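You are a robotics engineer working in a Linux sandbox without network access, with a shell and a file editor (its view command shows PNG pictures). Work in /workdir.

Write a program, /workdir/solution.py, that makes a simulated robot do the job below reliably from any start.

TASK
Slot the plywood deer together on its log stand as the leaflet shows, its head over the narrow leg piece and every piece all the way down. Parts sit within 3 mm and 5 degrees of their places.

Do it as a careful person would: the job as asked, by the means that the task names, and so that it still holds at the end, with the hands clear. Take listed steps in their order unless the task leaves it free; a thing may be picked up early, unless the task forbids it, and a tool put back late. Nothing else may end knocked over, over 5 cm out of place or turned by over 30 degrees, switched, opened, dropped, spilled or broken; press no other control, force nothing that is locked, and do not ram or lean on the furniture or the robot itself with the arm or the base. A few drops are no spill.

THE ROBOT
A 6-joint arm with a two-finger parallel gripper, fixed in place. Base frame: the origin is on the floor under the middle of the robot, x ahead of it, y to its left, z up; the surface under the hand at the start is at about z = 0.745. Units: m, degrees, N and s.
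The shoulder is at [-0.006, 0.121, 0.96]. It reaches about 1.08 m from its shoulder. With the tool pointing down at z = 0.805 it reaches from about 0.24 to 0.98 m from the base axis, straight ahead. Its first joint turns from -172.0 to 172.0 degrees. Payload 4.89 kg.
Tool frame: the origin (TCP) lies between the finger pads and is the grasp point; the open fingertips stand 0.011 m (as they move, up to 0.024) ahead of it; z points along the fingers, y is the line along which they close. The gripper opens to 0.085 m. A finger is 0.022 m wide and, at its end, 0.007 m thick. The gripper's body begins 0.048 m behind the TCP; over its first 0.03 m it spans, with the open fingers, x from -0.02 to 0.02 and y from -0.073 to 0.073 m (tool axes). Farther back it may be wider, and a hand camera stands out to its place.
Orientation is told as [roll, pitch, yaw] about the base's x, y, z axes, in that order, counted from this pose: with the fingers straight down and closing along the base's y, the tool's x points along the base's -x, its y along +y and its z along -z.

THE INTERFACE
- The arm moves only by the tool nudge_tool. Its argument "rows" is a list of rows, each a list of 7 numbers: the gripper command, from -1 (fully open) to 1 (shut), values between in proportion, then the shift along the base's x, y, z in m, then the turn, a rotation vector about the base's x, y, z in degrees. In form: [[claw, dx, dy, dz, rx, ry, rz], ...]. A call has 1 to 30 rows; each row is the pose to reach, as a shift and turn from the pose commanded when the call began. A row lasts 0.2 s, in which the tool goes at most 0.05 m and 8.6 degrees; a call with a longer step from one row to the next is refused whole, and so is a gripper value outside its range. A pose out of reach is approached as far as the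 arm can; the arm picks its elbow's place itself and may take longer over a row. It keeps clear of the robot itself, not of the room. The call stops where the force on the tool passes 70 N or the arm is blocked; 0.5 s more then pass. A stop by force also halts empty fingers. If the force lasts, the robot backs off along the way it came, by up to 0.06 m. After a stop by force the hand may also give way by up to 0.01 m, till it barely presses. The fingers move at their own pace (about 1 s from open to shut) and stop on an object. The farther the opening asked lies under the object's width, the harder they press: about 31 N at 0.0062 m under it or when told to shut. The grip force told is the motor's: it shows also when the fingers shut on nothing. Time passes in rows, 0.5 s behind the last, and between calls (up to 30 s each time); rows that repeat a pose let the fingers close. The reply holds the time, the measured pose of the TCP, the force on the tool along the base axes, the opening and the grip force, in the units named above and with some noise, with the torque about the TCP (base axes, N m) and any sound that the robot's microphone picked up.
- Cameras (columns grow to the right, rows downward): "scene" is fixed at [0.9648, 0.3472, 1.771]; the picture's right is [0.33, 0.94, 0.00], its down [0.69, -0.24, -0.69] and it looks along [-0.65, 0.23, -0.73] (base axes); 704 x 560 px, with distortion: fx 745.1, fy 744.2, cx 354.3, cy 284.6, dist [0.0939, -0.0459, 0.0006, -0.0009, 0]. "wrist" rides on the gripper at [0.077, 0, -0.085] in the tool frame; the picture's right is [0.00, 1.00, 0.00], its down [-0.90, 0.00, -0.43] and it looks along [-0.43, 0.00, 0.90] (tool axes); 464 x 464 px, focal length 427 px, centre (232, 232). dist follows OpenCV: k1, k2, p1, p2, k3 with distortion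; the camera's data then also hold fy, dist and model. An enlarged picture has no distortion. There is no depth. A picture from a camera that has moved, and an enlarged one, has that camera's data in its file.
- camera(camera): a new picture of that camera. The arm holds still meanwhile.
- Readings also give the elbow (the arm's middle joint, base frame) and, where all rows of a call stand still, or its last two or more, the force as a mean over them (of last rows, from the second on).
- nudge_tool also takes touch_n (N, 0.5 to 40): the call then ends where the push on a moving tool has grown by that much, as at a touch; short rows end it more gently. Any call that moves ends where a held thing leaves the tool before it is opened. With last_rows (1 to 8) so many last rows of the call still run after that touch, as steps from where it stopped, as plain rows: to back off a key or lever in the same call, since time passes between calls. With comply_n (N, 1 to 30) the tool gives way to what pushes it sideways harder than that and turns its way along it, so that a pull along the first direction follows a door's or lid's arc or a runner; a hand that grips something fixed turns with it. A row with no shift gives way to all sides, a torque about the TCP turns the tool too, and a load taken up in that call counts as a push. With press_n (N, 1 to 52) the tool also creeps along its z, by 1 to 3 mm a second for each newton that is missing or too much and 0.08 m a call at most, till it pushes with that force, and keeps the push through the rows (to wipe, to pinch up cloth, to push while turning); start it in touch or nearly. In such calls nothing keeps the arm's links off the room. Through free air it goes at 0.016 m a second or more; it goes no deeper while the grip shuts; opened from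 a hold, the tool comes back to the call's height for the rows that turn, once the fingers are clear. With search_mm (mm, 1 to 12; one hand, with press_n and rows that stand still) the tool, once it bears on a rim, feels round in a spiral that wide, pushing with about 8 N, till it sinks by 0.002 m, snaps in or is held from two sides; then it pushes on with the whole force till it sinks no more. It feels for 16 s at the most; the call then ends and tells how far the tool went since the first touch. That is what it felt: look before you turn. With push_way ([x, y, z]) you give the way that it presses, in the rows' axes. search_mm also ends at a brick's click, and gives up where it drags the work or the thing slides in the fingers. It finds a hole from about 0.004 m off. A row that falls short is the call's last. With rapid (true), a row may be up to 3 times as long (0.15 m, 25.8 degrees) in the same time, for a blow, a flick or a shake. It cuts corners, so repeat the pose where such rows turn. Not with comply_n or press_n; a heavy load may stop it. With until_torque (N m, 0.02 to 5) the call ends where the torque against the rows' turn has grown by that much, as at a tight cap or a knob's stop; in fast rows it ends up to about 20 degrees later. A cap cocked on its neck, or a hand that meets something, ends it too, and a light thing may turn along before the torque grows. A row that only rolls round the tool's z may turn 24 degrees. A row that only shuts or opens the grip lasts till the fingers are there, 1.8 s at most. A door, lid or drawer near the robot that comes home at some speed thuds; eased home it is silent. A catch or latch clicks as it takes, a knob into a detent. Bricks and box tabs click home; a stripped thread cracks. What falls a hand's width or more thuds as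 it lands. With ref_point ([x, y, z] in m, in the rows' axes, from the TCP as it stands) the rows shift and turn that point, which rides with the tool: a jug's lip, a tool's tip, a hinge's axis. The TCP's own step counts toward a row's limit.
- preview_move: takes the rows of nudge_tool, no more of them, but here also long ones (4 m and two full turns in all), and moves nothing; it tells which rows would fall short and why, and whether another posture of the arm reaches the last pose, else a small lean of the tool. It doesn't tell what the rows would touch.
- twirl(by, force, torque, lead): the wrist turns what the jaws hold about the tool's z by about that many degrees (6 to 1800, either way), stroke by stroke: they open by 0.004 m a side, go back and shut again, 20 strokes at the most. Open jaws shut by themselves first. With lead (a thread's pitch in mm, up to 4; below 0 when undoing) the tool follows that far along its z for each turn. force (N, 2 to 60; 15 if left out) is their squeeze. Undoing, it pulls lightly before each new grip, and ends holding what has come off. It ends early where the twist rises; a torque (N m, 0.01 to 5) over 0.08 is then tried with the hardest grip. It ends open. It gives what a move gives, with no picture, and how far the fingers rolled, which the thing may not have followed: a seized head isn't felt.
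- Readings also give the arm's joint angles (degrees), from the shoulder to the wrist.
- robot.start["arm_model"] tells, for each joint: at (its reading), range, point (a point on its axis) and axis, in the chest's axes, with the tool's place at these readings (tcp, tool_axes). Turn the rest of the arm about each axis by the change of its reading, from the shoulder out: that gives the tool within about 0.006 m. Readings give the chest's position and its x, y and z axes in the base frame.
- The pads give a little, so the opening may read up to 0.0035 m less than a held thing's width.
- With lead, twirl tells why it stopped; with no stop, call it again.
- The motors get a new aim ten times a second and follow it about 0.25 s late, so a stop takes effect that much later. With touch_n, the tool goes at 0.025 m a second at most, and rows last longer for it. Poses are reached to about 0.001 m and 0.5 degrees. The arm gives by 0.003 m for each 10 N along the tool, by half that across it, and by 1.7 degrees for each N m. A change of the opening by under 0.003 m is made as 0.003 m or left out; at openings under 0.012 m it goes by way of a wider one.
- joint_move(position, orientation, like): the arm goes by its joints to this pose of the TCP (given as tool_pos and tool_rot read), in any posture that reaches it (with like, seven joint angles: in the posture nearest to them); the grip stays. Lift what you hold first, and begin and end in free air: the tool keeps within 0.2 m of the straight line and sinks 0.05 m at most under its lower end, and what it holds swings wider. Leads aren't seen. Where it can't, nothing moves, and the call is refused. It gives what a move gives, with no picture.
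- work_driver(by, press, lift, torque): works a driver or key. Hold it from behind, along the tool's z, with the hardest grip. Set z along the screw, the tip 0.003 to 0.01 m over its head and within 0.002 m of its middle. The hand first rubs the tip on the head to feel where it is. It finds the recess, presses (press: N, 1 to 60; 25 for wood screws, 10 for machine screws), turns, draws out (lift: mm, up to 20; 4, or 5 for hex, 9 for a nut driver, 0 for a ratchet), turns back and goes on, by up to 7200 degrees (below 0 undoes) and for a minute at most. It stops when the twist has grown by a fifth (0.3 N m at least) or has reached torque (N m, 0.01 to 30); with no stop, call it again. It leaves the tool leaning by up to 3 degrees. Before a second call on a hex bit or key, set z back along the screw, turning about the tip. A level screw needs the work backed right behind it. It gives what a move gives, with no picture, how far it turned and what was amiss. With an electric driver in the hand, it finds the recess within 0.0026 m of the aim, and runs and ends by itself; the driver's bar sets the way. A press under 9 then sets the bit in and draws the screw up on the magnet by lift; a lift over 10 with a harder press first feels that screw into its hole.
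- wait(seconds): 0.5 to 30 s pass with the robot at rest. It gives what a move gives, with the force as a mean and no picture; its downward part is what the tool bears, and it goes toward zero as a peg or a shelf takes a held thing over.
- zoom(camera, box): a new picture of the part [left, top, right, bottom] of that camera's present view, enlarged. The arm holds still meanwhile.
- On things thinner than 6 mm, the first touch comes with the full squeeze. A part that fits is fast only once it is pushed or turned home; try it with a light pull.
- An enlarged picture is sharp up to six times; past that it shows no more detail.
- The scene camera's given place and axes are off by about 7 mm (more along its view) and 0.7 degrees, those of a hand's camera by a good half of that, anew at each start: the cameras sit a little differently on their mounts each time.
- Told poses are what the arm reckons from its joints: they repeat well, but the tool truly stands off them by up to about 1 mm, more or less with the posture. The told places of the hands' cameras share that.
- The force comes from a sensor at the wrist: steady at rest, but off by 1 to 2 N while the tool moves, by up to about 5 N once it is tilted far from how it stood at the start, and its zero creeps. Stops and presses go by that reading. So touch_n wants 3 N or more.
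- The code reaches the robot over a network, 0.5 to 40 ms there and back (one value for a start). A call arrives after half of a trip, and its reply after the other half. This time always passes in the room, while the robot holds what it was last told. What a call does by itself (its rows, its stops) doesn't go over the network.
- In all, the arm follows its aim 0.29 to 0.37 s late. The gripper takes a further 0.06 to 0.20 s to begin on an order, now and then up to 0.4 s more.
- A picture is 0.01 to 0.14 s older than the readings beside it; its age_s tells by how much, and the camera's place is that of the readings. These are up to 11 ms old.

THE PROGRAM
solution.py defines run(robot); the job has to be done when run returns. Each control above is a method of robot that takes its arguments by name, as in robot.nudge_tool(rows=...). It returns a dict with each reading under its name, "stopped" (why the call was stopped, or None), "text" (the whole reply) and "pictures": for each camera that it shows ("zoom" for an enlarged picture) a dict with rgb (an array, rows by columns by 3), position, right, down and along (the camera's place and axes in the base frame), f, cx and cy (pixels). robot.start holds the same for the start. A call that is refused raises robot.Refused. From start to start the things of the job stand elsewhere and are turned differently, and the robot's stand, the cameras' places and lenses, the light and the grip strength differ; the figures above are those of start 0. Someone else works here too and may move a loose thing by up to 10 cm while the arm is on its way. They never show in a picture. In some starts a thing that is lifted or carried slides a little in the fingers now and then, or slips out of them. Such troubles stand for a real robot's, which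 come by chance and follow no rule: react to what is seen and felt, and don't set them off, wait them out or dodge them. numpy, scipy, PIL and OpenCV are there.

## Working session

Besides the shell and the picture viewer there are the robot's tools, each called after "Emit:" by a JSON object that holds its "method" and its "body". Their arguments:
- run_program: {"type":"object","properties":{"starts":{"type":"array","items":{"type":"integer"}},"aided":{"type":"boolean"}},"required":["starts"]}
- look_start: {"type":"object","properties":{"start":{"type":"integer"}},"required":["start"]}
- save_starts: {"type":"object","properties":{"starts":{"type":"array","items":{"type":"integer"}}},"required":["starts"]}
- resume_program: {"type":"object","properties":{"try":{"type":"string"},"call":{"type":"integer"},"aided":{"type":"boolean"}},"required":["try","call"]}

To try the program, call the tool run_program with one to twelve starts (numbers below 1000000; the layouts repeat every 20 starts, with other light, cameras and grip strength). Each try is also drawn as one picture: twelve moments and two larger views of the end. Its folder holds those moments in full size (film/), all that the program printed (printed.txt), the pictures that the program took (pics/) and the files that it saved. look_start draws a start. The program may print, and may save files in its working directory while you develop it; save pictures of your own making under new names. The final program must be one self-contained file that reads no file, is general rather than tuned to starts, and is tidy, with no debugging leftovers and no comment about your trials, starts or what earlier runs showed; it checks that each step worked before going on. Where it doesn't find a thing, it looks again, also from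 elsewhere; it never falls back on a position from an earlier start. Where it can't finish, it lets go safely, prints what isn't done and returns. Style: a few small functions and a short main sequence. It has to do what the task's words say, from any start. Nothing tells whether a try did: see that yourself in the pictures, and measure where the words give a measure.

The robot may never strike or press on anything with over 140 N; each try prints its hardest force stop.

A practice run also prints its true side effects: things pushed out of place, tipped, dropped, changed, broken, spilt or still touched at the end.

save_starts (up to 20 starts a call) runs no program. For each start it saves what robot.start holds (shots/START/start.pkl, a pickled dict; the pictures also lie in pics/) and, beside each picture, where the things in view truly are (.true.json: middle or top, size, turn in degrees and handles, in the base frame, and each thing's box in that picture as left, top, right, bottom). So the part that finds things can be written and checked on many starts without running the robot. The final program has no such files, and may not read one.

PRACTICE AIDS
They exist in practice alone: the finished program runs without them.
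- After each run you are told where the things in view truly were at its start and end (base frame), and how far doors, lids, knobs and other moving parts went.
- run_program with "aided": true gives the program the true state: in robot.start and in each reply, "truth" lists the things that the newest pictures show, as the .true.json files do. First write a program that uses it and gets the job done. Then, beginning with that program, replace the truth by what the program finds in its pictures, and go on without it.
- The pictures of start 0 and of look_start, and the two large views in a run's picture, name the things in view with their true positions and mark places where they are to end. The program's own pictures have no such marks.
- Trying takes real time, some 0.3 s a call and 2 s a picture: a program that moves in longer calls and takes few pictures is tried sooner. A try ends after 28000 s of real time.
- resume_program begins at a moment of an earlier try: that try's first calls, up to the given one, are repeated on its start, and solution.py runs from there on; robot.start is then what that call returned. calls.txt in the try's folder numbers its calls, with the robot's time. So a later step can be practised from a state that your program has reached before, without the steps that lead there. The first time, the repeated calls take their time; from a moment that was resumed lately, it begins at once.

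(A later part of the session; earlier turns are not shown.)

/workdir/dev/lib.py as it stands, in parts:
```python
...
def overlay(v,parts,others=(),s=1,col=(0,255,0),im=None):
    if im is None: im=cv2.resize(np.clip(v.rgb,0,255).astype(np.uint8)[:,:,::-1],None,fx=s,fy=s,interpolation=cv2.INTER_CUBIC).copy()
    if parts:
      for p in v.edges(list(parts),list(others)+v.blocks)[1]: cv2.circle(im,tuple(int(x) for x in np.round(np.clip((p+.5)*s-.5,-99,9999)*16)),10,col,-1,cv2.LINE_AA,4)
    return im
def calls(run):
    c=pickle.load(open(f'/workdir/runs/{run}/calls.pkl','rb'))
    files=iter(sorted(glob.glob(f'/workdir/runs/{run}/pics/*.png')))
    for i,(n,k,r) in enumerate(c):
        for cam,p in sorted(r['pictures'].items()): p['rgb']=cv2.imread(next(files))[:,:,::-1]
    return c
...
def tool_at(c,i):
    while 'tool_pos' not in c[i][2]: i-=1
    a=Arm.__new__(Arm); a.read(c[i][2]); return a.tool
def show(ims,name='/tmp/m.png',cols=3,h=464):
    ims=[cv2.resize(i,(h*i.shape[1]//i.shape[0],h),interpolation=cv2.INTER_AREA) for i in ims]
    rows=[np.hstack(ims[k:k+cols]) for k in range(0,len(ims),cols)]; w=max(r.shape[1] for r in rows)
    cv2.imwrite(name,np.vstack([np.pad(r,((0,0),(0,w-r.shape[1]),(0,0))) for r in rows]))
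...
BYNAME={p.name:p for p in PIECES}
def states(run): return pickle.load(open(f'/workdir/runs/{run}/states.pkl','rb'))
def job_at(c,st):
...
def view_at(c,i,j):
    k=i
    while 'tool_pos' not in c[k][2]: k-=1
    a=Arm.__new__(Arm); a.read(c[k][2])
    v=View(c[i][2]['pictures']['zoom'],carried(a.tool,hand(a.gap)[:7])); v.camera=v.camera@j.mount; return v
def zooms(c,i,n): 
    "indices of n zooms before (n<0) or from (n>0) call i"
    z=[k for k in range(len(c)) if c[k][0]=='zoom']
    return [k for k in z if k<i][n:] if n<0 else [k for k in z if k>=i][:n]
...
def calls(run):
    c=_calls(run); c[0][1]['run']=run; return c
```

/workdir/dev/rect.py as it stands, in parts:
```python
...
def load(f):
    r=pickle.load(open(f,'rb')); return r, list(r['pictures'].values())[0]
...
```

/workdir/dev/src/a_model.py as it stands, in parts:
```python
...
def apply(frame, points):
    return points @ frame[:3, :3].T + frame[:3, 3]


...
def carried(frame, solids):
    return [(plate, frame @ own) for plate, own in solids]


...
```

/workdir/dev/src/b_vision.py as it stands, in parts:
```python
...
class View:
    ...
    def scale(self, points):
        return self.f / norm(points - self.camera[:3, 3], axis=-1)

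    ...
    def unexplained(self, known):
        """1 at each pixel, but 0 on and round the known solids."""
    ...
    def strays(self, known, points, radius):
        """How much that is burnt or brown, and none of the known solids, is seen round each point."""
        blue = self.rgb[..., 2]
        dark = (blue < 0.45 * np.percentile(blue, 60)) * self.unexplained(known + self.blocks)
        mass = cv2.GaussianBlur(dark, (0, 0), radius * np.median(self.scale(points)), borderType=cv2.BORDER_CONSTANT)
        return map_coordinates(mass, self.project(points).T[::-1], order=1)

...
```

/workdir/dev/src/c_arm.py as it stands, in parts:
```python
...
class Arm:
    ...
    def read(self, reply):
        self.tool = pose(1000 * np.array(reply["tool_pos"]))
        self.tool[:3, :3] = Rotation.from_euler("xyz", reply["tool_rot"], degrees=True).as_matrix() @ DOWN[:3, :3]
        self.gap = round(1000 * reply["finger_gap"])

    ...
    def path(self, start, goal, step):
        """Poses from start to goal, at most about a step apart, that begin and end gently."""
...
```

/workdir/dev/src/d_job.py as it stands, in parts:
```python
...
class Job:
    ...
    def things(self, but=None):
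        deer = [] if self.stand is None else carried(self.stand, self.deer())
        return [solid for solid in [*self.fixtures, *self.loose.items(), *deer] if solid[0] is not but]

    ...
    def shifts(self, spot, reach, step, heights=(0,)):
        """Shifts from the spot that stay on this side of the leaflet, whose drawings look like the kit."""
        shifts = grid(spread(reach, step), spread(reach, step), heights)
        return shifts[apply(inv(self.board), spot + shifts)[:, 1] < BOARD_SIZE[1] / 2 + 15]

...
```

```bash
cd /workdir/runs; for s in 48 40; do echo == $s; grep -n "" 024_start$s/log.txt | tail -n 42 | cut -c1-150; done
```

```text
== 48
89:    fit bodyx4 v1 0.66 (300.3 679.6 754.1 0 0 -0.5) d(0 0.2 -0.2 0 0 0.1)
90:    fit bodyx4 v1 0.78 (292.8 678.7 757.1 -0.4 0.2 -0.3) d(1.5 -0.9 3 -0.4 0.2 0.2)
91:    fit antlerx1 v2 0.10 (356.6 678.6 908.4 0.3 -0.5 89.3) d(0 0.8 0.1 0 0 -0.2)
92:    fit antlerx1 v2 0.70 (356.6 677.7 904.1 0 -0.2 89.1) d(2.7 -0.1 0 0 6.4 0.2)*
93:[144] measure_hold
94:    fit bodyx4 v1 0.65 (300.3 679.8 753.9 0 0 -0.6) d(-0.1 0.2 -0.2 0 0 0)
95:    fit bodyx4 v1 0.77 (292.7 678.7 757 -0.4 0.2 -0.3) d(1.5 -1 3.1 -0.4 0.2 0.2)
96:    fit antlerx1 v2 0.70 (357.2 678.9 908.4 0.1 -0.2 89.0) d(0.1 0.1 0.2 0 0 0.1)
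97:    fit antlerx1 v2 0.70 (357.2 678.9 908.3 0.1 -0.2 89.0) d(2.2 0 -3.9 0 -3 0.0)*
98:[153] check antlers
99:[153] watch_deer
100:    fit antlerx5 v2 0.60 (300.3 679.5 754.3 0 0 -0.5) d(0.1 -0.3 0.4 0 0 0.1)
101:    fit narrowx1 v2 0.63 (335.9 679.6 766.2 -0.3 -1.7 88.8) d(0 0 0.1 -0.1 -0.2 -0.6)
102:    fit wide lx1 v2 0.75 (266.6 679.9 766.2 0.1 -0.3 89.2) d(0.1 -0.1 0.1 -0.1 -0.2 -0.2)
103:    fit bodyx1 v2 0.80 (300.6 679.5 812.4 0.6 -0.1 -0.7) d(0 -0.1 0.3 0.2 -0.1 -0.1)
104:    fit antlerx1 v2 0.69 (357.5 678.5 865.1 0.1 0.1 88.2) d(-0.2 0.3 -1.3 0.2 0.7 -1.3)
105:    grip [0] 6 (439.8 594.4 799.4 -1 -179.8 0.3)
106:[157] pick tail
107:    fit tailx1 v1 0.85 (439.2 594.4 753.7 -0.2 0.2 -0.3) d(-0.5 0.2 0 -0.1 0 0.3)
108:[165] push_home
109:[165] put tail
110:  DROP tail (439.4 594.4 913.1 0 -179.8 0)
111:[167] TROUBLE drop
112:[169] find_again tail
113:[169] find_fallen tail
114:    fit tailx1 v2 0.17 (284.4 647.8 826 139.8 67.8 52.8) d(-0.7 0.1 2.3 0.8 -0.3 -0.5)*
115:[179] find_fallen tail
116:[185] find_fallen tail
117:[191] find_fallen tail
118:    fit tailx1 v2 0.29 (281.9 661.7 785.5 -11.6 135.9 28.1) d(1.4 -0.8 1.7 -2.5 1.3 0.2)*
119:[201] find_fallen tail
120:[207] find_fallen tail
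121:    fit tailx1 v2 0.25 (-13.1 475 767.9 25.2 -70.1 -18.3) d(2 4.6 -0.2 -0.3 3.2 0.8)*
122:[217] find_fallen tail
123:[223] find_fallen tail
124:[229] find_fallen tail
125:[235] find_fallen tail
126:    fit tailx1 v2 0.21 (284.8 653.2 815.9 140.4 44.8 68.4) d(-0.8 -1.8 2.2 -1.2 -0.5 2.3)*
127:[245] find_fallen tail
128:[252] find_fallen tail
129:[258] TROUBLE the tail is nowhere in sight
130:{'zoomscene': 8.9, 'nudge_tool': 567.9, 'zoomwrist': 102.4}
== 40
62:    fit wide lx1 v2 0.50 (166.8 731.2 802.3 0.2 -0.4 89.3) d(-0.3 -0.2 0.1 0.1 -0.2 0.1)
63:    fit wide lx1 v2 0.81 (166.8 731.2 792.7 0 -0.1 89.3) d(5.4 0 2.5 0 -8.6 0.0)*
64:[109] measure_hold
65:    fit narrowx2 v1 0.64 (200 731.1 754.3 0 0 -0.4) d(-0.2 0.3 0 0 0 0)
66:    fit narrowx2 v1 0.95 (206.2 725.2 760.7 -0.3 0 -0.3) d(3.2 -2.9 6.4 -0.3 0 0.2)
67:    fit wide lx1 v2 0.80 (166.3 731.7 802.2 -0.1 -0.1 89.8) d(-0.4 0 0.2 0 0 0.0)
68:    fit wide lx1 v2 0.80 (166.3 731.7 802.1 -0.1 -0.1 89.8) d(0 0 0 0 0 0)
69:[115] check wide leg piece
70:[115] watch_deer
71:    fit wide lx3 v2 0.46 (200.2 730.4 754.2 0 0 -0.3) d(0.1 -0.7 -0.1 0 0 0.1)
72:    fit narrowx1 v2 0.76 (234.5 730.5 766.5 -0.1 -0.3 89.6) d(0.2 -0.3 0 -0.1 -0.2 -0.1)
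73:    fit wide lx1 v2 0.79 (166.4 730.4 766.5 -0.2 0 89.8) d(-0.5 0.4 0.6 0 0.1 -0.1)
74:    grip [0] 6 (-2.8 770 793 -0.1 179.9 -0.2)
75:[119] pick body
76:    fit bodyx1 v1 0.55 (-14.1 770 754.7 -0.2 -0.1 0.1) d(0.6 0 0 0 0 0)
77:[126] push_home
78:[126] put body
79:  STOP 127 stopped in row 6: the held thing left the tool; the commanded pose is now the measured one
80:[128] TROUBLE it slipped out of the fingers
81:[130] find_again body
82:[130] find_fallen body
83:    fit bodyx1 v2 0.39 (-91.5 869.7 728.1 33.1 -2.4 -0.4) d(3.3 6.3 -1.2 3.1 -2.4 0.3)*
84:[140] find_fallen body
85:    fit bodyx1 v2 0.69 (-79.1 853.5 749.7 19.3 42.5 8.9) d(2.7 3.4 -1.6 3.3 -1.9 4.9)*
86:[151] find_fallen body
87:[157] find_fallen body
88:    fit bodyx1 v2 0.30 (66.6 769.4 779.4 -130.5 30.5 62.9) d(-0.6 1.5 0.3 6.4 4.4 0.7)*
89:[167] find_fallen body
90:    fit bodyx1 v2 0.33 (54.3 848.1 770 -59 -26.3 161.7) d(2.5 -3.7 1.3 -2.7 -5 -2.0)*
91:[177] find_fallen body
92:    fit bodyx1 v2 0.29 (-128.7 781.3 826.6 -157.4 -1.9 18.1) d(-4.1 2.3 7.7 6.6 -13 0.3)*
93:[188] find_fallen body
94:    fit bodyx1 v2 0.25 (-63.1 861.1 733.3 -27.1 -34 171.2) d(0.5 -8.9 4.3 -7.2 2.9 -2.0)*
95:[198] find_fallen body
96:[204] find_fallen body
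97:    fit bodyx1 v2 0.35 (140 865.1 714.5 15.3 1.5 0) d(-1.4 2.9 -5.6 0.3 1.5 -0.2)*
98:[214] find_fallen body
99:[220] find_fallen body
100:    fit bodyx1 v2 0.47 (294.2 866.8 724.5 25.1 18.2 4.3) d(0.3 7.4 -4.7 9.9 3.5 3.1)*
101:[233] find_fallen body
102:[239] TROUBLE the body is nowhere in sight
103:{'zoomscene': 5.8, 'nudge_tool': 566.7, 'zoomwrist': 103.6}
```

```bash
cd /workdir/runs; for s in 43 49 52; do echo == $s; grep -A30 "find_again" 024_start$s/log.txt | tail -n 31 | cut -c1-130; done; cd ../dev; cat > /tmp/b.py <<'E'
exec(open('/workdir/dev/lib.py').read())
ims=[]
for s in (40,43,49,52):
    run=f'024_start{s}'; c=calls(run); S=states(run)
    last=[x for x in S if x[1]=='put'][-1][0]
    st=[x for x in S if x[1]=='find_fallen' and x[0]>last][0]; j=job_at(c,st); print(s,st[0],st[2])
    z=zooms(c,st[0],5)
    ims+=[overlay(view_at(c,k,j),[]) for k in z]
show(ims,cols=5,h=380)
E
python /tmp/b.py
```

```text
== 43
    fit bodyx1 v2 0.78 (351.1 731.3 865.4 0.2 -0.1 -1.5) d(0.3 0.6 0.3 -0.1 0 0.6)
    fit bodyx1 v2 0.77 (350.5 731.5 864.7 0.2 -0.1 -1.3) d(-3.6 0.3 2.5 -0.1 -3 -0.2)*
[134] check body
--
[151] find_again antlers
[151] watch_deer
    fit bodyx4 v2 0.60 (351.4 730.3 753.8 0 0 -0.6) d(0.1 0.1 0 0 0 0)
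[155] inspect antlers
    fit antlerx1 v2 0.03 (409 732.2 863.7 1 -2.2 86.1) d(2.9 -0.8 -1.7 -0.5 -1.8 -3.2)
[159] find_fallen antlers
    fit antlerx1 v2 0.18 (374.6 789.1 758.9 32.4 58.8 -23.6) d(-2.5 3.1 1.1 4.7 4.3 -3.3)*
[170] find_fallen antlers
[176] find_fallen antlers
    fit antlerx1 v2 0.23 (400.5 774.8 731.4 31.9 0.3 -47.2) d(0 -1.5 -3 -2.5 -1.8 -1.7)*
[186] find_fallen antlers
    fit antlerx1 v2 0.24 (400.2 767.6 774.3 92.1 -81.4 41.6) d(0.9 -0.2 1.8 1 1.1 2.4)*
[197] find_fallen antlers
    fit antlerx1 v2 0.20 (183.9 652.4 804.3 171.2 -3.7 46.3) d(1.9 0.6 0.2 0.4 0.4 -4.6)*
[208] find_fallen antlers
[214] find_fallen antlers
    fit antlerx1 v2 0.21 (398.9 762 803.2 19.4 -102.8 -27.6) d(-2.6 -1.7 1.9 -0.8 -0.7 1.0)
[224] find_fallen antlers
[230] find_fallen antlers
    fit antlerx1 v2 0.19 (398 768.2 741.3 2.1 -76.1 -24.1) d(-0.6 0.4 1.7 -1.4 -0.4 -0.7)*
[241] find_fallen antlers
    fit antlerx1 v2 0.27 (331.5 554.2 718.5 -3.6 58.3 -2.6) d(3.2 -0.9 -0.6 -1.7 -1.6 -3.9)*
[251] find_fallen antlers
    fit antlerx1 v2 0.26 (791.8 654.5 909.4 87.3 117.3 81.8) d(0.1 -6 -1.2 -8 0.3 -0.4)*
[261] find_fallen antlers
[268] TROUBLE the antlers is nowhere in sight
{'zoomscene': 7.1, 'nudge_tool': 638.0, 'zoomwrist': 111.5}
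== 49
[57] find_again narrow leg piece
[57] watch_deer
    fit logx1 v2 0.72 (400.1 679 754 0 0 -0.8) d(0.2 -0.1 -0.3 0 0 -0.1)
[61] inspect narrow leg piece
    fit narrowx1 v2 0.09 (434 675.1 765.3 -0.9 2.8 88.6) d(-3.5 0 -0.7 1.2 2.4 -0.7)
[65] find_fallen narrow leg piece
    fit narrowx1 v2 0.18 (423.1 734.9 800.6 82.5 158 -3.9) d(-1.3 0.8 -1.2 1.4 -2.7 -2.5)*
[76] find_fallen narrow leg piece
[82] find_fallen narrow leg piece
    fit narrowx1 v2 0.19 (430.3 682.5 807.5 -65.5 -157.3 -47.4) d(-2.2 -0.1 1 3.3 2.3 -1.2)*
[92] find_fallen narrow leg piece
    fit narrowx1 v2 0.28 (436.6 784.1 735 42.9 -55.2 18.3) d(2.7 -3.8 -0.8 -12.6 1.6 0.4)*
[104] find_fallen narrow leg piece
[111] find_fallen narrow leg piece
[117] find_fallen narrow leg piece
    fit narrowx1 v2 0.58 (412.9 728.1 777.9 -7.3 -166.9 -24.3) d(1.8 2.5 1.6 1 -0.5 -8.0)*
[127] find_fallen narrow leg piece
[133] find_fallen narrow leg piece
    fit narrowx1 v2 0.41 (412.9 732.6 772.2 123.3 98.8 43.9) d(-3.4 -0.5 -3.7 -2.5 -1.6 3.0)*
[145] find_fallen narrow leg piece
[151] find_fallen narrow leg piece
    fit narrowx1 v2 0.13 (606 653.3 842.4 -95.9 12.3 125.1) d(-1.4 -2.7 -1.9 -0.5 -1.2 -6.3)*
[162] find_fallen narrow leg piece
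[168] TROUBLE the narrow leg piece is nowhere in sight
{'zoomscene': 2.2, 'nudge_tool': 334.6, 'zoomwrist': 82.0}
== 52
    fit wide lx3 v1 0.66 (300.1 679.8 753.7 0 0 0.2) d(0.3 -0.1 0 0 0 -0.1)
    fit wide lx3 v1 0.93 (290.5 679.1 738.8 -0.4 0.2 -0.1) d(-12.6 8.4 -14.9 -0.4 0.2 -0.4)*
    fit bodyx1 v2 0.84 (300 679.9 866.7 -0.1 -0.1 1.2) d(-0.4 0.7 -0.6 0.3 0.1 -0.5)
    fit bodyx1 v2 0.84 (300.1 679.9 866.8 -0.1 -0.1 1.2) d(-4.2 -0.1 1.7 0 -3 0.0)*
[210] check body
--
[227] find_again antlers
[227] watch_deer
    fit bodyx4 v2 0.56 (299.9 679.7 753.2 0 0 0.2) d(0.1 0 -0.2 0 0 0.0)
[231] inspect antlers
    fit antlerx1 v2 0.09 (355 680.6 863.5 -0.5 1.1 93.4) d(-0.1 1.7 -1 0.4 0.8 3.1)
[235] find_fallen antlers
    fit antlerx1 v2 0.30 (264.5 731.8 751.6 14.3 61.2 10.0) d(1.6 -0.4 -0.9 -0.3 1.8 1.9)*
[245] find_fallen antlers
    fit antlerx1 v2 0.33 (256.4 728 742.4 105.1 -2.6 136.9) d(1 1.7 1.9 1 0.2 -3.0)*
[255] find_fallen antlers
[261] find_fallen antlers
[267] find_fallen antlers
    fit antlerx1 v2 0.38 (113.8 627.8 798.7 9.4 130.2 8.9) d(0.7 3.4 -0.4 6.5 -4.9 -1.4)*
[278] find_fallen antlers
[284] find_fallen antlers
    fit antlerx1 v2 0.20 (252.8 720 755.6 7.7 58.7 20.6) d(-0.7 1.3 0.9 1.5 -2.8 0.2)*
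[294] find_fallen antlers
[300] find_fallen antlers
    fit antlerx1 v2 0.24 (270.4 728.9 773 9.7 103.4 8.5) d(-3.5 -0.2 -0.3 3 -1.5 -3.3)*
[310] find_fallen antlers
[316] find_fallen antlers
    fit antlerx1 v2 0.20 (489.4 630.8 760.8 17.8 74.5 14.4) d(1 -3.4 -0.3 -2.7 0.5 -8.3)*
[328] find_fallen antlers
[334] TROUBLE the antlers is nowhere in sight
{'zoomscene': 7.1, 'nudge_tool': 707.1, 'zoomwrist': 136.8}
40 130 ['body', array([ -0.08, 769.69, 754.38])]
43 159 ['antlers', array([408.03, 729.1 , 753.78])]
49 65 ['narrow leg piece', array([434.05, 678.58, 754.25])]
52 235 ['antlers', array([356.7 , 680.89, 753.69])]
```

View /tmp/m.png

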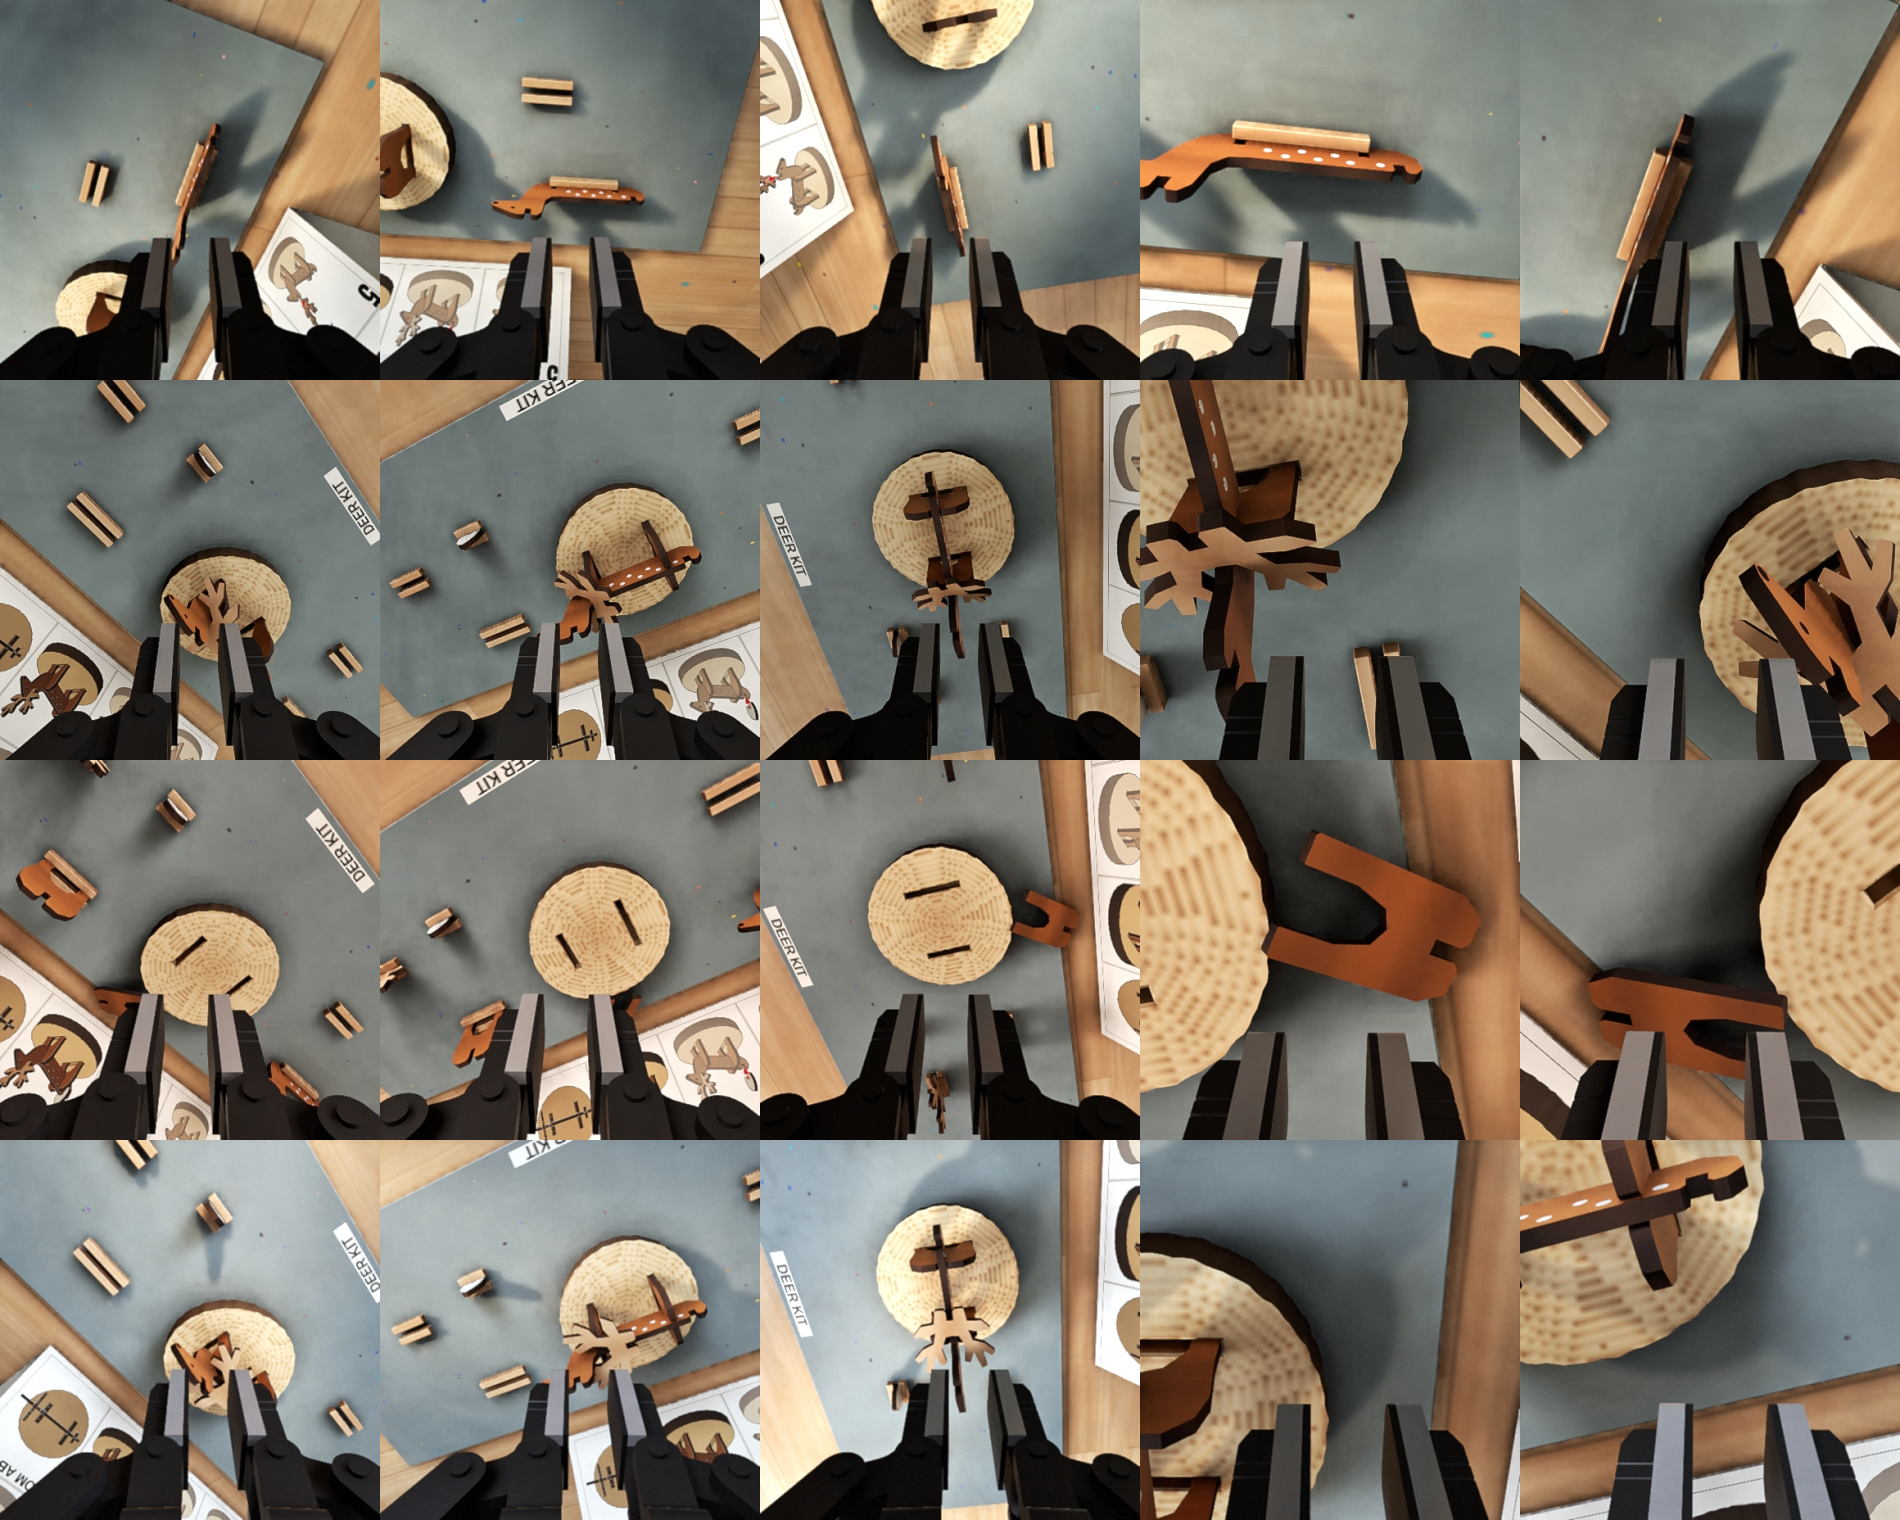

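```bash
cd /workdir/dev; cat > /tmp/b.py <<'E'
exec(open('/workdir/dev/lib.py').read())
ims=[]
for s in (43,48,49,52):
    run=f'024_start{s}'; c=calls(run); S=states(run)
    last=[x for x in S if x[1]=='put'][-1][0]
    st=[x for x in S if x[1]=='find_fallen' and x[0]>last][0]; j=job_at(c,st)
    for k in zooms(c,st[0],3):
        v=view_at(c,k,j); im=overlay(v,[]); blue=v.rgb[...,2]; red=v.rgb[...,0]
        un=v.unexplained(j.things()+v.blocks)>0
        dark=(blue<0.45*np.percentile(blue,60))&un
        im[~un]=im[~un]//2+(60,0,0)
        im[dark]=(0,255,255); im[dark&(red>1.3*blue)]=(0,255,0)
        ims.append(im)
show(ims,cols=4,h=420)
E
python /tmp/b.py
```

```text
(no output)
```

View /tmp/m.png

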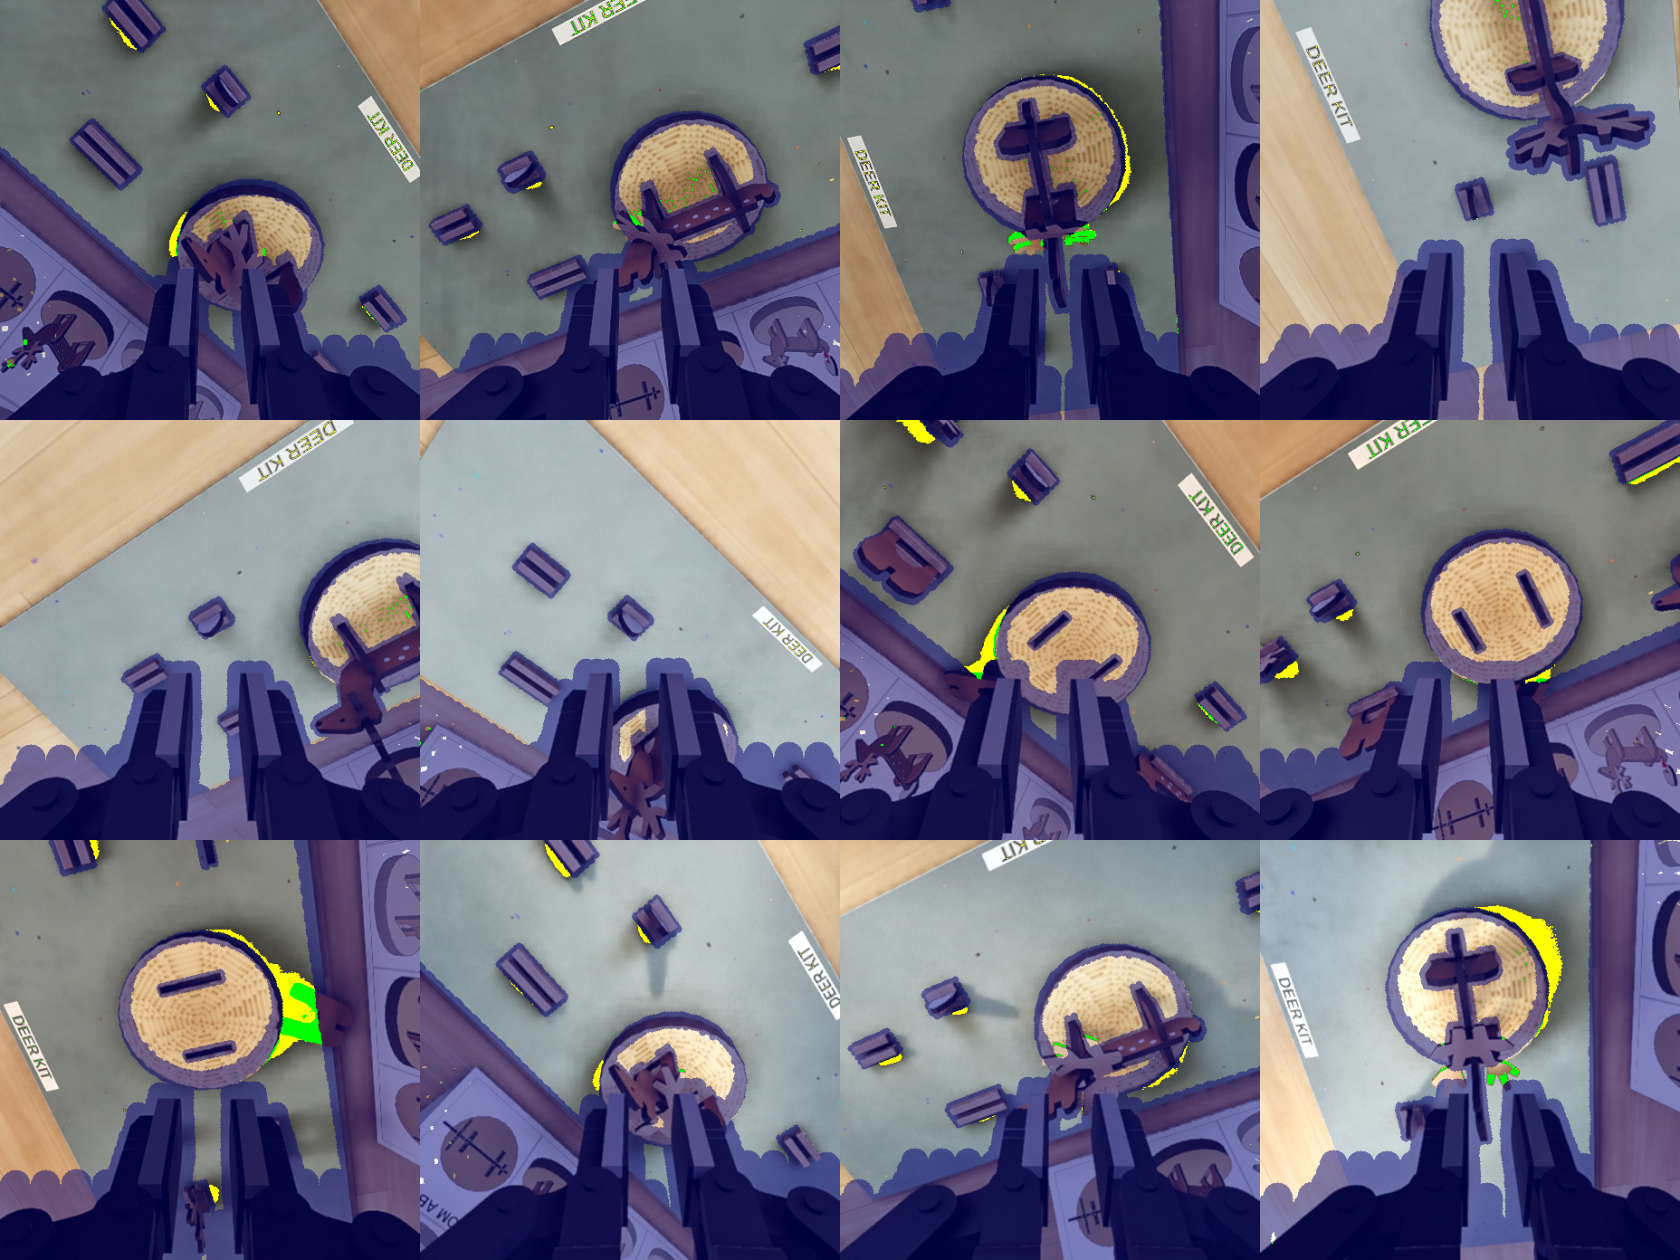

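```bash
cd /workdir/dev; cat > /tmp/b.py <<'E'
exec(open('/workdir/dev/lib.py').read())
import os,re
for d in sorted(glob.glob('/workdir/runs/02[234]_*')):
    run=os.path.basename(d); c=pickle.load(open(d+'/calls.pkl','rb')); log=open(d+'/log.txt').read().split('\n')
    for k,l in enumerate(log):
        m=re.match(r'\[(\d+)\] TROUBLE (it slipped|it no longer sits)',l)
        if m:
            i=int(m[1])-1
            prev=[x for x in log[:k] if re.match(r'\[\d+\] (put|pick)',x)][-1]; p=int(prev[1:prev.index(']')])
            while 'tool_pos' not in c[i][2]: i-=1
            q=p
            while 'tool_pos' not in c[q][2]: q-=1
            print(run,m[2],prev,'call',i,'t',round(c[i][2]['time']-c[q][2]['time']+0,1),(np.array(c[i][2]['tool_pos'])*1e3-np.array(c[p-1][2]['tool_pos'])*1e3).round(0),'touch' if 'touch_n' in c[i][1] else '',(c[i][2]['stopped'] or '')[:40])
for s,ks in ((43,2),(49,2),(52,2),(48,2)):
    run=f'024_start{s}'; c=calls(run); S=states(run)
    last=[x for x in S if x[1]=='put'][-1][0]
    st=[x for x in S if x[1]=='find_fallen' and x[0]>last][0]; j=job_at(c,st)
    k=zooms(c,st[0],3)[1]; v=view_at(c,k,j); blue=v.rgb[...,2]; red=v.rgb[...,0]; ref=np.percentile(blue,60)
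    un=v.unexplained(j.things()+v.blocks)>0; ratio=red/(blue+1); dark=blue<0.45*ref
    deer=(v.unexplained(carried(j.stand,j.deer()))==0)&(v.unexplained(v.blocks)>0)
    print(s,'ref',ref,'median ratio',np.median(ratio[un]).round(2),'free dark',np.percentile(ratio[un&dark],(10,30,50,70,90)),'deer dark',np.percentile(ratio[deer&dark],(10,30,50,70,90)))
E
python /tmp/b.py
```

```text
023_start40 it slipped [77] put narrow leg piece call 77 t 0.0 [ 0.  0. 80.]  stopped in row 6: the held thing left th
023_start40 it slipped [207] put antlers call 209 t 7.3 [345. 103. 162.]  stopped in row 10: the held thing left t
023_start44 it slipped [53] put narrow leg piece call 54 t 1.5 [24. 12. 82.]  stopped in row 5: the held thing left th
023_start48 it slipped [178] put body call 178 t 0.0 [ 0. -0. 80.]  stopped in row 6: the held thing left th
024_start40 it slipped [126] put body call 127 t 1.9 [-0. -0. 96.]  stopped in row 6: the held thing left th
024_start41 it slipped [218] put antlers call 220 t 3.6 [ 19.  12. 102.]  stopped in row 6: the held thing left th
024_start44 it no longer sits [150] put antlers call 154 t 11.6 [-178.   91.  182.]  
024_start52 it slipped [51] put narrow leg piece call 52 t 1.7 [-0. -0. 96.]  stopped in row 6: the held thing left th
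024_start52 it slipped [152] put wide leg piece call 154 t 3.9 [-58.  -4. 100.]  stopped in row 8: the held thing left th
43 ref 117.0 median ratio 0.94 free dark [1.   1.18 1.35 2.24 2.58] deer dark [1.73 2.11 3.13 3.77 5.14]
49 ref 125.0 median ratio 1.03 free dark [1.08 1.1  1.12 1.15 1.44] deer dark [1.37 1.92 2.24 2.95 6.63]
52 ref 163.0 median ratio 0.93 free dark [0.88 0.9  0.92 0.97 1.87] deer dark [1.47 1.75 2.38 2.95 3.48]
48 ref 168.0 median ratio 0.92 free dark [0.98 1.   1.04 1.95 2.03] deer dark [1.59 1.89 2.64 3.56 3.87]
```

```bash
cd /workdir/dev; python - <<'E'
import re
p='src/b_vision.py'; s=open(p).read()
s=s.replace('''        blue = self.rgb[..., 2]
        dark = (blue < 0.45 * np.percentile(blue, 60)) * self.unexplained(known + self.blocks)
        mass = cv2.GaussianBlur(dark, (0, 0), radius * np.median(self.scale(points)), borderType=cv2.BORDER_CONSTANT)
''','''        red, _, blue = self.rgb.transpose(2, 0, 1)
        brown = (blue < 0.5 * np.percentile(blue, 60)) * (red > 1.6 * blue) * self.unexplained(known + self.blocks)
        mass = cv2.GaussianBlur(brown, (0, 0), radius * np.median(self.scale(points)), borderType=cv2.BORDER_CONSTANT)
''')
open(p,'w').write(s)
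E
cat > /tmp/b.py <<'E'
exec(open('/workdir/dev/lib.py').read())
import os
END={40:(0,770,791),43:(391,728,844),48:(440,595,773),49:(431,786,765),52:(332,679,847)}
for s in (40,41,43,44,48,49,52,55):
    run=f'024_start{s}'; c=calls(run); S=states(run); prev=None
    for n,st in enumerate(S):
        if st[1]!='find_fallen': prev=None; continue
        piece=BYNAME[st[2][0]]; spot=st[2][1]; j=job_at(c,st)
        nxt=[x for x in S[n:] if x[1] in('pick','drag')]
        truth=apply(nxt[0][3]['loose'][piece.name],piece.middle) if nxt else np.array(END[s])
        if prev and norm((spot-truth)[:2])>150 and s!=43: continue
        prev=1
        views=[view_at(c,k,j) for k in zooms(c,st[0],3)]; step=piece.size/25+2
        points=spot+j.shifts(spot,170,step,np.arange(-5,150,step))
        m=np.array([v.strays(j.things(),points,piece.size/4) for v in views]); odds=np.prod(m+0.004,0)**(1/3); b=odds.argmax()
        t=norm(points-truth,axis=1).argmin()
        print(s,st[0],piece.name[:6],'spot off',round(norm((spot-truth)[:2])),'max',odds[b].round(3),(m[:,b]*100).round(1),'err',(points[b]-truth).round(0),'rank',(odds>=odds[t]).sum())
E
python /tmp/b.py
```

```text
40 61 narrow spot off 79 max 0.461 [40.5 50.2 47.1] err [-10.  -4.  -7.] rank 35
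40 130 body spot off 0 max 0.031 [2.5 2.8 2.8] err [ 27.  54. -42.] rank 1067
40 140 body spot off 76 max 0.018 [1.8 0.4 2.8] err [-19.  42. -42.] rank 812
40 167 body spot off 86 max 0.025 [2.1 1.5 2.8] err [-76.  51. -42.] rank 2280
40 188 body spot off 106 max 0.034 [5.2 3.6 1.3] err [ 60.  60. -42.] rank 2365
41 124 antler spot off 41 max 0.036 [3.6 4.  2.3] err [-1.  0. -7.] rank 4
41 147 antler spot off 30 max 0.039 [3.9 3.9 2.8] err [-0. -2. -8.] rank 2
41 200 antler spot off 10 max 0.043 [3.5 3.7 4.7] err [-1. -3. -8.] rank 2
41 223 antler spot off 28 max 0.041 [4.4 3.8 3.1] err [-1.  2. -8.] rank 6
41 268 tail spot off 37 max 0.025 [0.  5.9 5.5] err [-151.   33.   35.] rank 302760
41 284 tail spot off 52 max 0.014 [0.  3.1 1.4] err [-93.  60.   4.] rank 302760
43 84 wide l spot off 77 max 0.097 [ 2.7 31.8  8.7] err [  2.  11. -22.] rank 75
43 159 antler spot off 17 max 0.03 [1.2 2.3 6. ] err [ 17.   1. -49.] rank 1850
43 170 antler spot off 240 max 0.013 [2.4 1.6 0. ] err [-69. -26. -20.] rank 963
43 176 antler spot off 199 max 0.018 [1.8 2.7 0.4] err [ 27.   9. -55.] rank 3293
43 186 antler spot off 48 max 0.024 [5.2 1.4 1. ] err [ 19.  26. -38.] rank 900
43 197 antler spot off 315 max 0.01 [3.1 0.  0.4] err [-426.  -80.   -9.] rank 43455
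43 208 antler spot off 347 max 0.02 [1.8 1.9 1.2] err [-369. -228.  -95.] rank 54142
43 214 antler spot off 130 max 0.032 [12.4  6.2  0. ] err [ 6. 24. -9.] rank 472
43 224 antler spot off 195 max 0.011 [2.7 0.  0.7] err [-35.  -9. -55.] rank 5660
43 230 antler spot off 92 max 0.027 [2.1 4.7 1.2] err [ 16.   1. -61.] rank 1803
43 241 antler spot off 172 max 0.02 [3.1 2.4 0.4] err [-42.  -9. -55.] rank 2827
43 251 antler spot off 273 max 0.025 [0.  8.4 3.8] err [390. -45.  54.] rank 47768
43 261 antler spot off 309 max 0.02 [ 0.   0.3 29.2] err [ 240. -314.   54.] rank 93987
44 132 antler spot off 189 max 0.027 [2.1 5.8 0.9] err [-17.   4.   4.] rank 1696
44 184 tail spot off 25 max 0.078 [ 2.6 13.5 11.3] err [-120.   65.   -6.] rank 16764
44 204 tail spot off 64 max 0.022 [0.  6.  3.8] err [-107.   74.  -14.] rank 6158
48 119 antler spot off 17 max 0.059 [6.3 7.2 3.7] err [ -4.   7. -12.] rank 32
48 169 tail spot off 1 max 0.032 [8.9 8.8 0. ] err [-152.   69.   19.] rank 302760
48 185 tail spot off 85 max 0.02 [0.1 4.6 3.3] err [-94.  90.  -5.] rank 302760
48 235 tail spot off 74 max 0.049 [8.6 7.1 1.3] err [-155.   69.   15.] rank 16361
49 65 narrow spot off 107 max 0.029 [ 1.4  0.2 21.4] err [  3. -12. -16.] rank 194
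49 133 narrow spot off 92 max 0.109 [ 4.2 10.  26.8] err [  3. -15.  -5.] rank 259
52 55 narrow spot off 1 max 0.043 [ 1.3 17.9  2.1] err [ 0. -6. 40.] rank 209
52 66 narrow spot off 44 max 0.022 [ 0.  15.4  1.3] err [-6. -3. 35.] rank 195
52 108 narrow spot off 85 max 0.242 [ 7.6 38.5 45.1] err [  5.   7. -14.] rank 53
52 161 wide l spot off 7 max 0.19 [18.  22.3 16. ] err [-7. -1. -7.] rank 13
52 235 antler spot off 25 max 0.014 [0.1 1.  3.3] err [ 19.   8. -41.] rank 823
52 261 antler spot off 52 max 0.008 [0.7 0.  0.6] err [13. 31. -0.] rank 2123
52 284 antler spot off 135 max 0.027 [0.  5.1 8.9] err [17. 23. -0.] rank 1425
52 300 antler spot off 86 max 0.016 [0.  1.6 4.5] err [15. 23. 11.] rank 1592
55 76 wide l spot off 4 max 0.125 [ 6.8 14.5 17.8] err [ 4. -1.  9.] rank 79
55 158 antler spot off 18 max 0.009 [0.3 0.  2.8] err [-12.   4.  -9.] rank 14
```

```bash
cd /workdir/dev; cat > /tmp/c.py <<'E'
exec(open('/workdir/dev/lib.py').read())
ims=[]
for s,i in ((44,184),(41,268),(40,130),(55,158)):
    run=f'024_start{s}'; c=calls(run); S=states(run)
    st=[x for x in S if x[1]=='find_fallen' and x[0]==i][0]; j=job_at(c,st)
    for k in zooms(c,st[0],3):
        v=view_at(c,k,j); im=overlay(v,[]); blue=v.rgb[...,2]; red=v.rgb[...,0]
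        un=v.unexplained(j.things()+v.blocks)>0
        dark=(blue<0.5*np.percentile(blue,60))&un
        im[~un]=im[~un]//2+(60,0,0)
        im[dark&(red>1.6*blue)]=(0,255,0)
        ims.append(im)
show(ims,cols=4,h=400)
E
python /tmp/c.py; grep -A14 "^\[268\]" ../runs/024_start41/log.txt | cut -c1-120
```

```text
[268] find_again tail
[268] find_fallen tail
    fit tailx1 v2 0.40 (273.6 545.2 766.4 -3.7 93.7 -3.8) d(-0.4 -1.1 0.2 0 3.7 -4.7)*
[278] find_fallen tail
[284] find_fallen tail
    fit tailx1 v2 0.93 (441.2 661.5 757.2 6.2 -124.4 -124.6) d(2.7 -7.8 4.9 -14.9 -9.4 -2.9)*
    grip [43] 25.5 (439.4 678.8 778.6 121 133.3 0.6)
[296] pick tail
    fit tailx1 v1 0.89 (441.5 661.5 757.3 6.3 -124.4 -124.7) d(0.4 0 0.1 -0.2 0 0)
[305] push_home
[305] put tail
[310] measure_hold
    fit tailx1 v1 0.87 (333 607.6 779.4 88.5 -19 -17.7) d(0.1 -0.5 -0.1 0.8 -0.1 -0.8)
    fit tailx1 v1 0.87 (333 607.7 779.4 88.9 -19 -17.7) d(0 0 0.1 0 -0.3 0)
[316] find_again tail
[316] watch_deer
```

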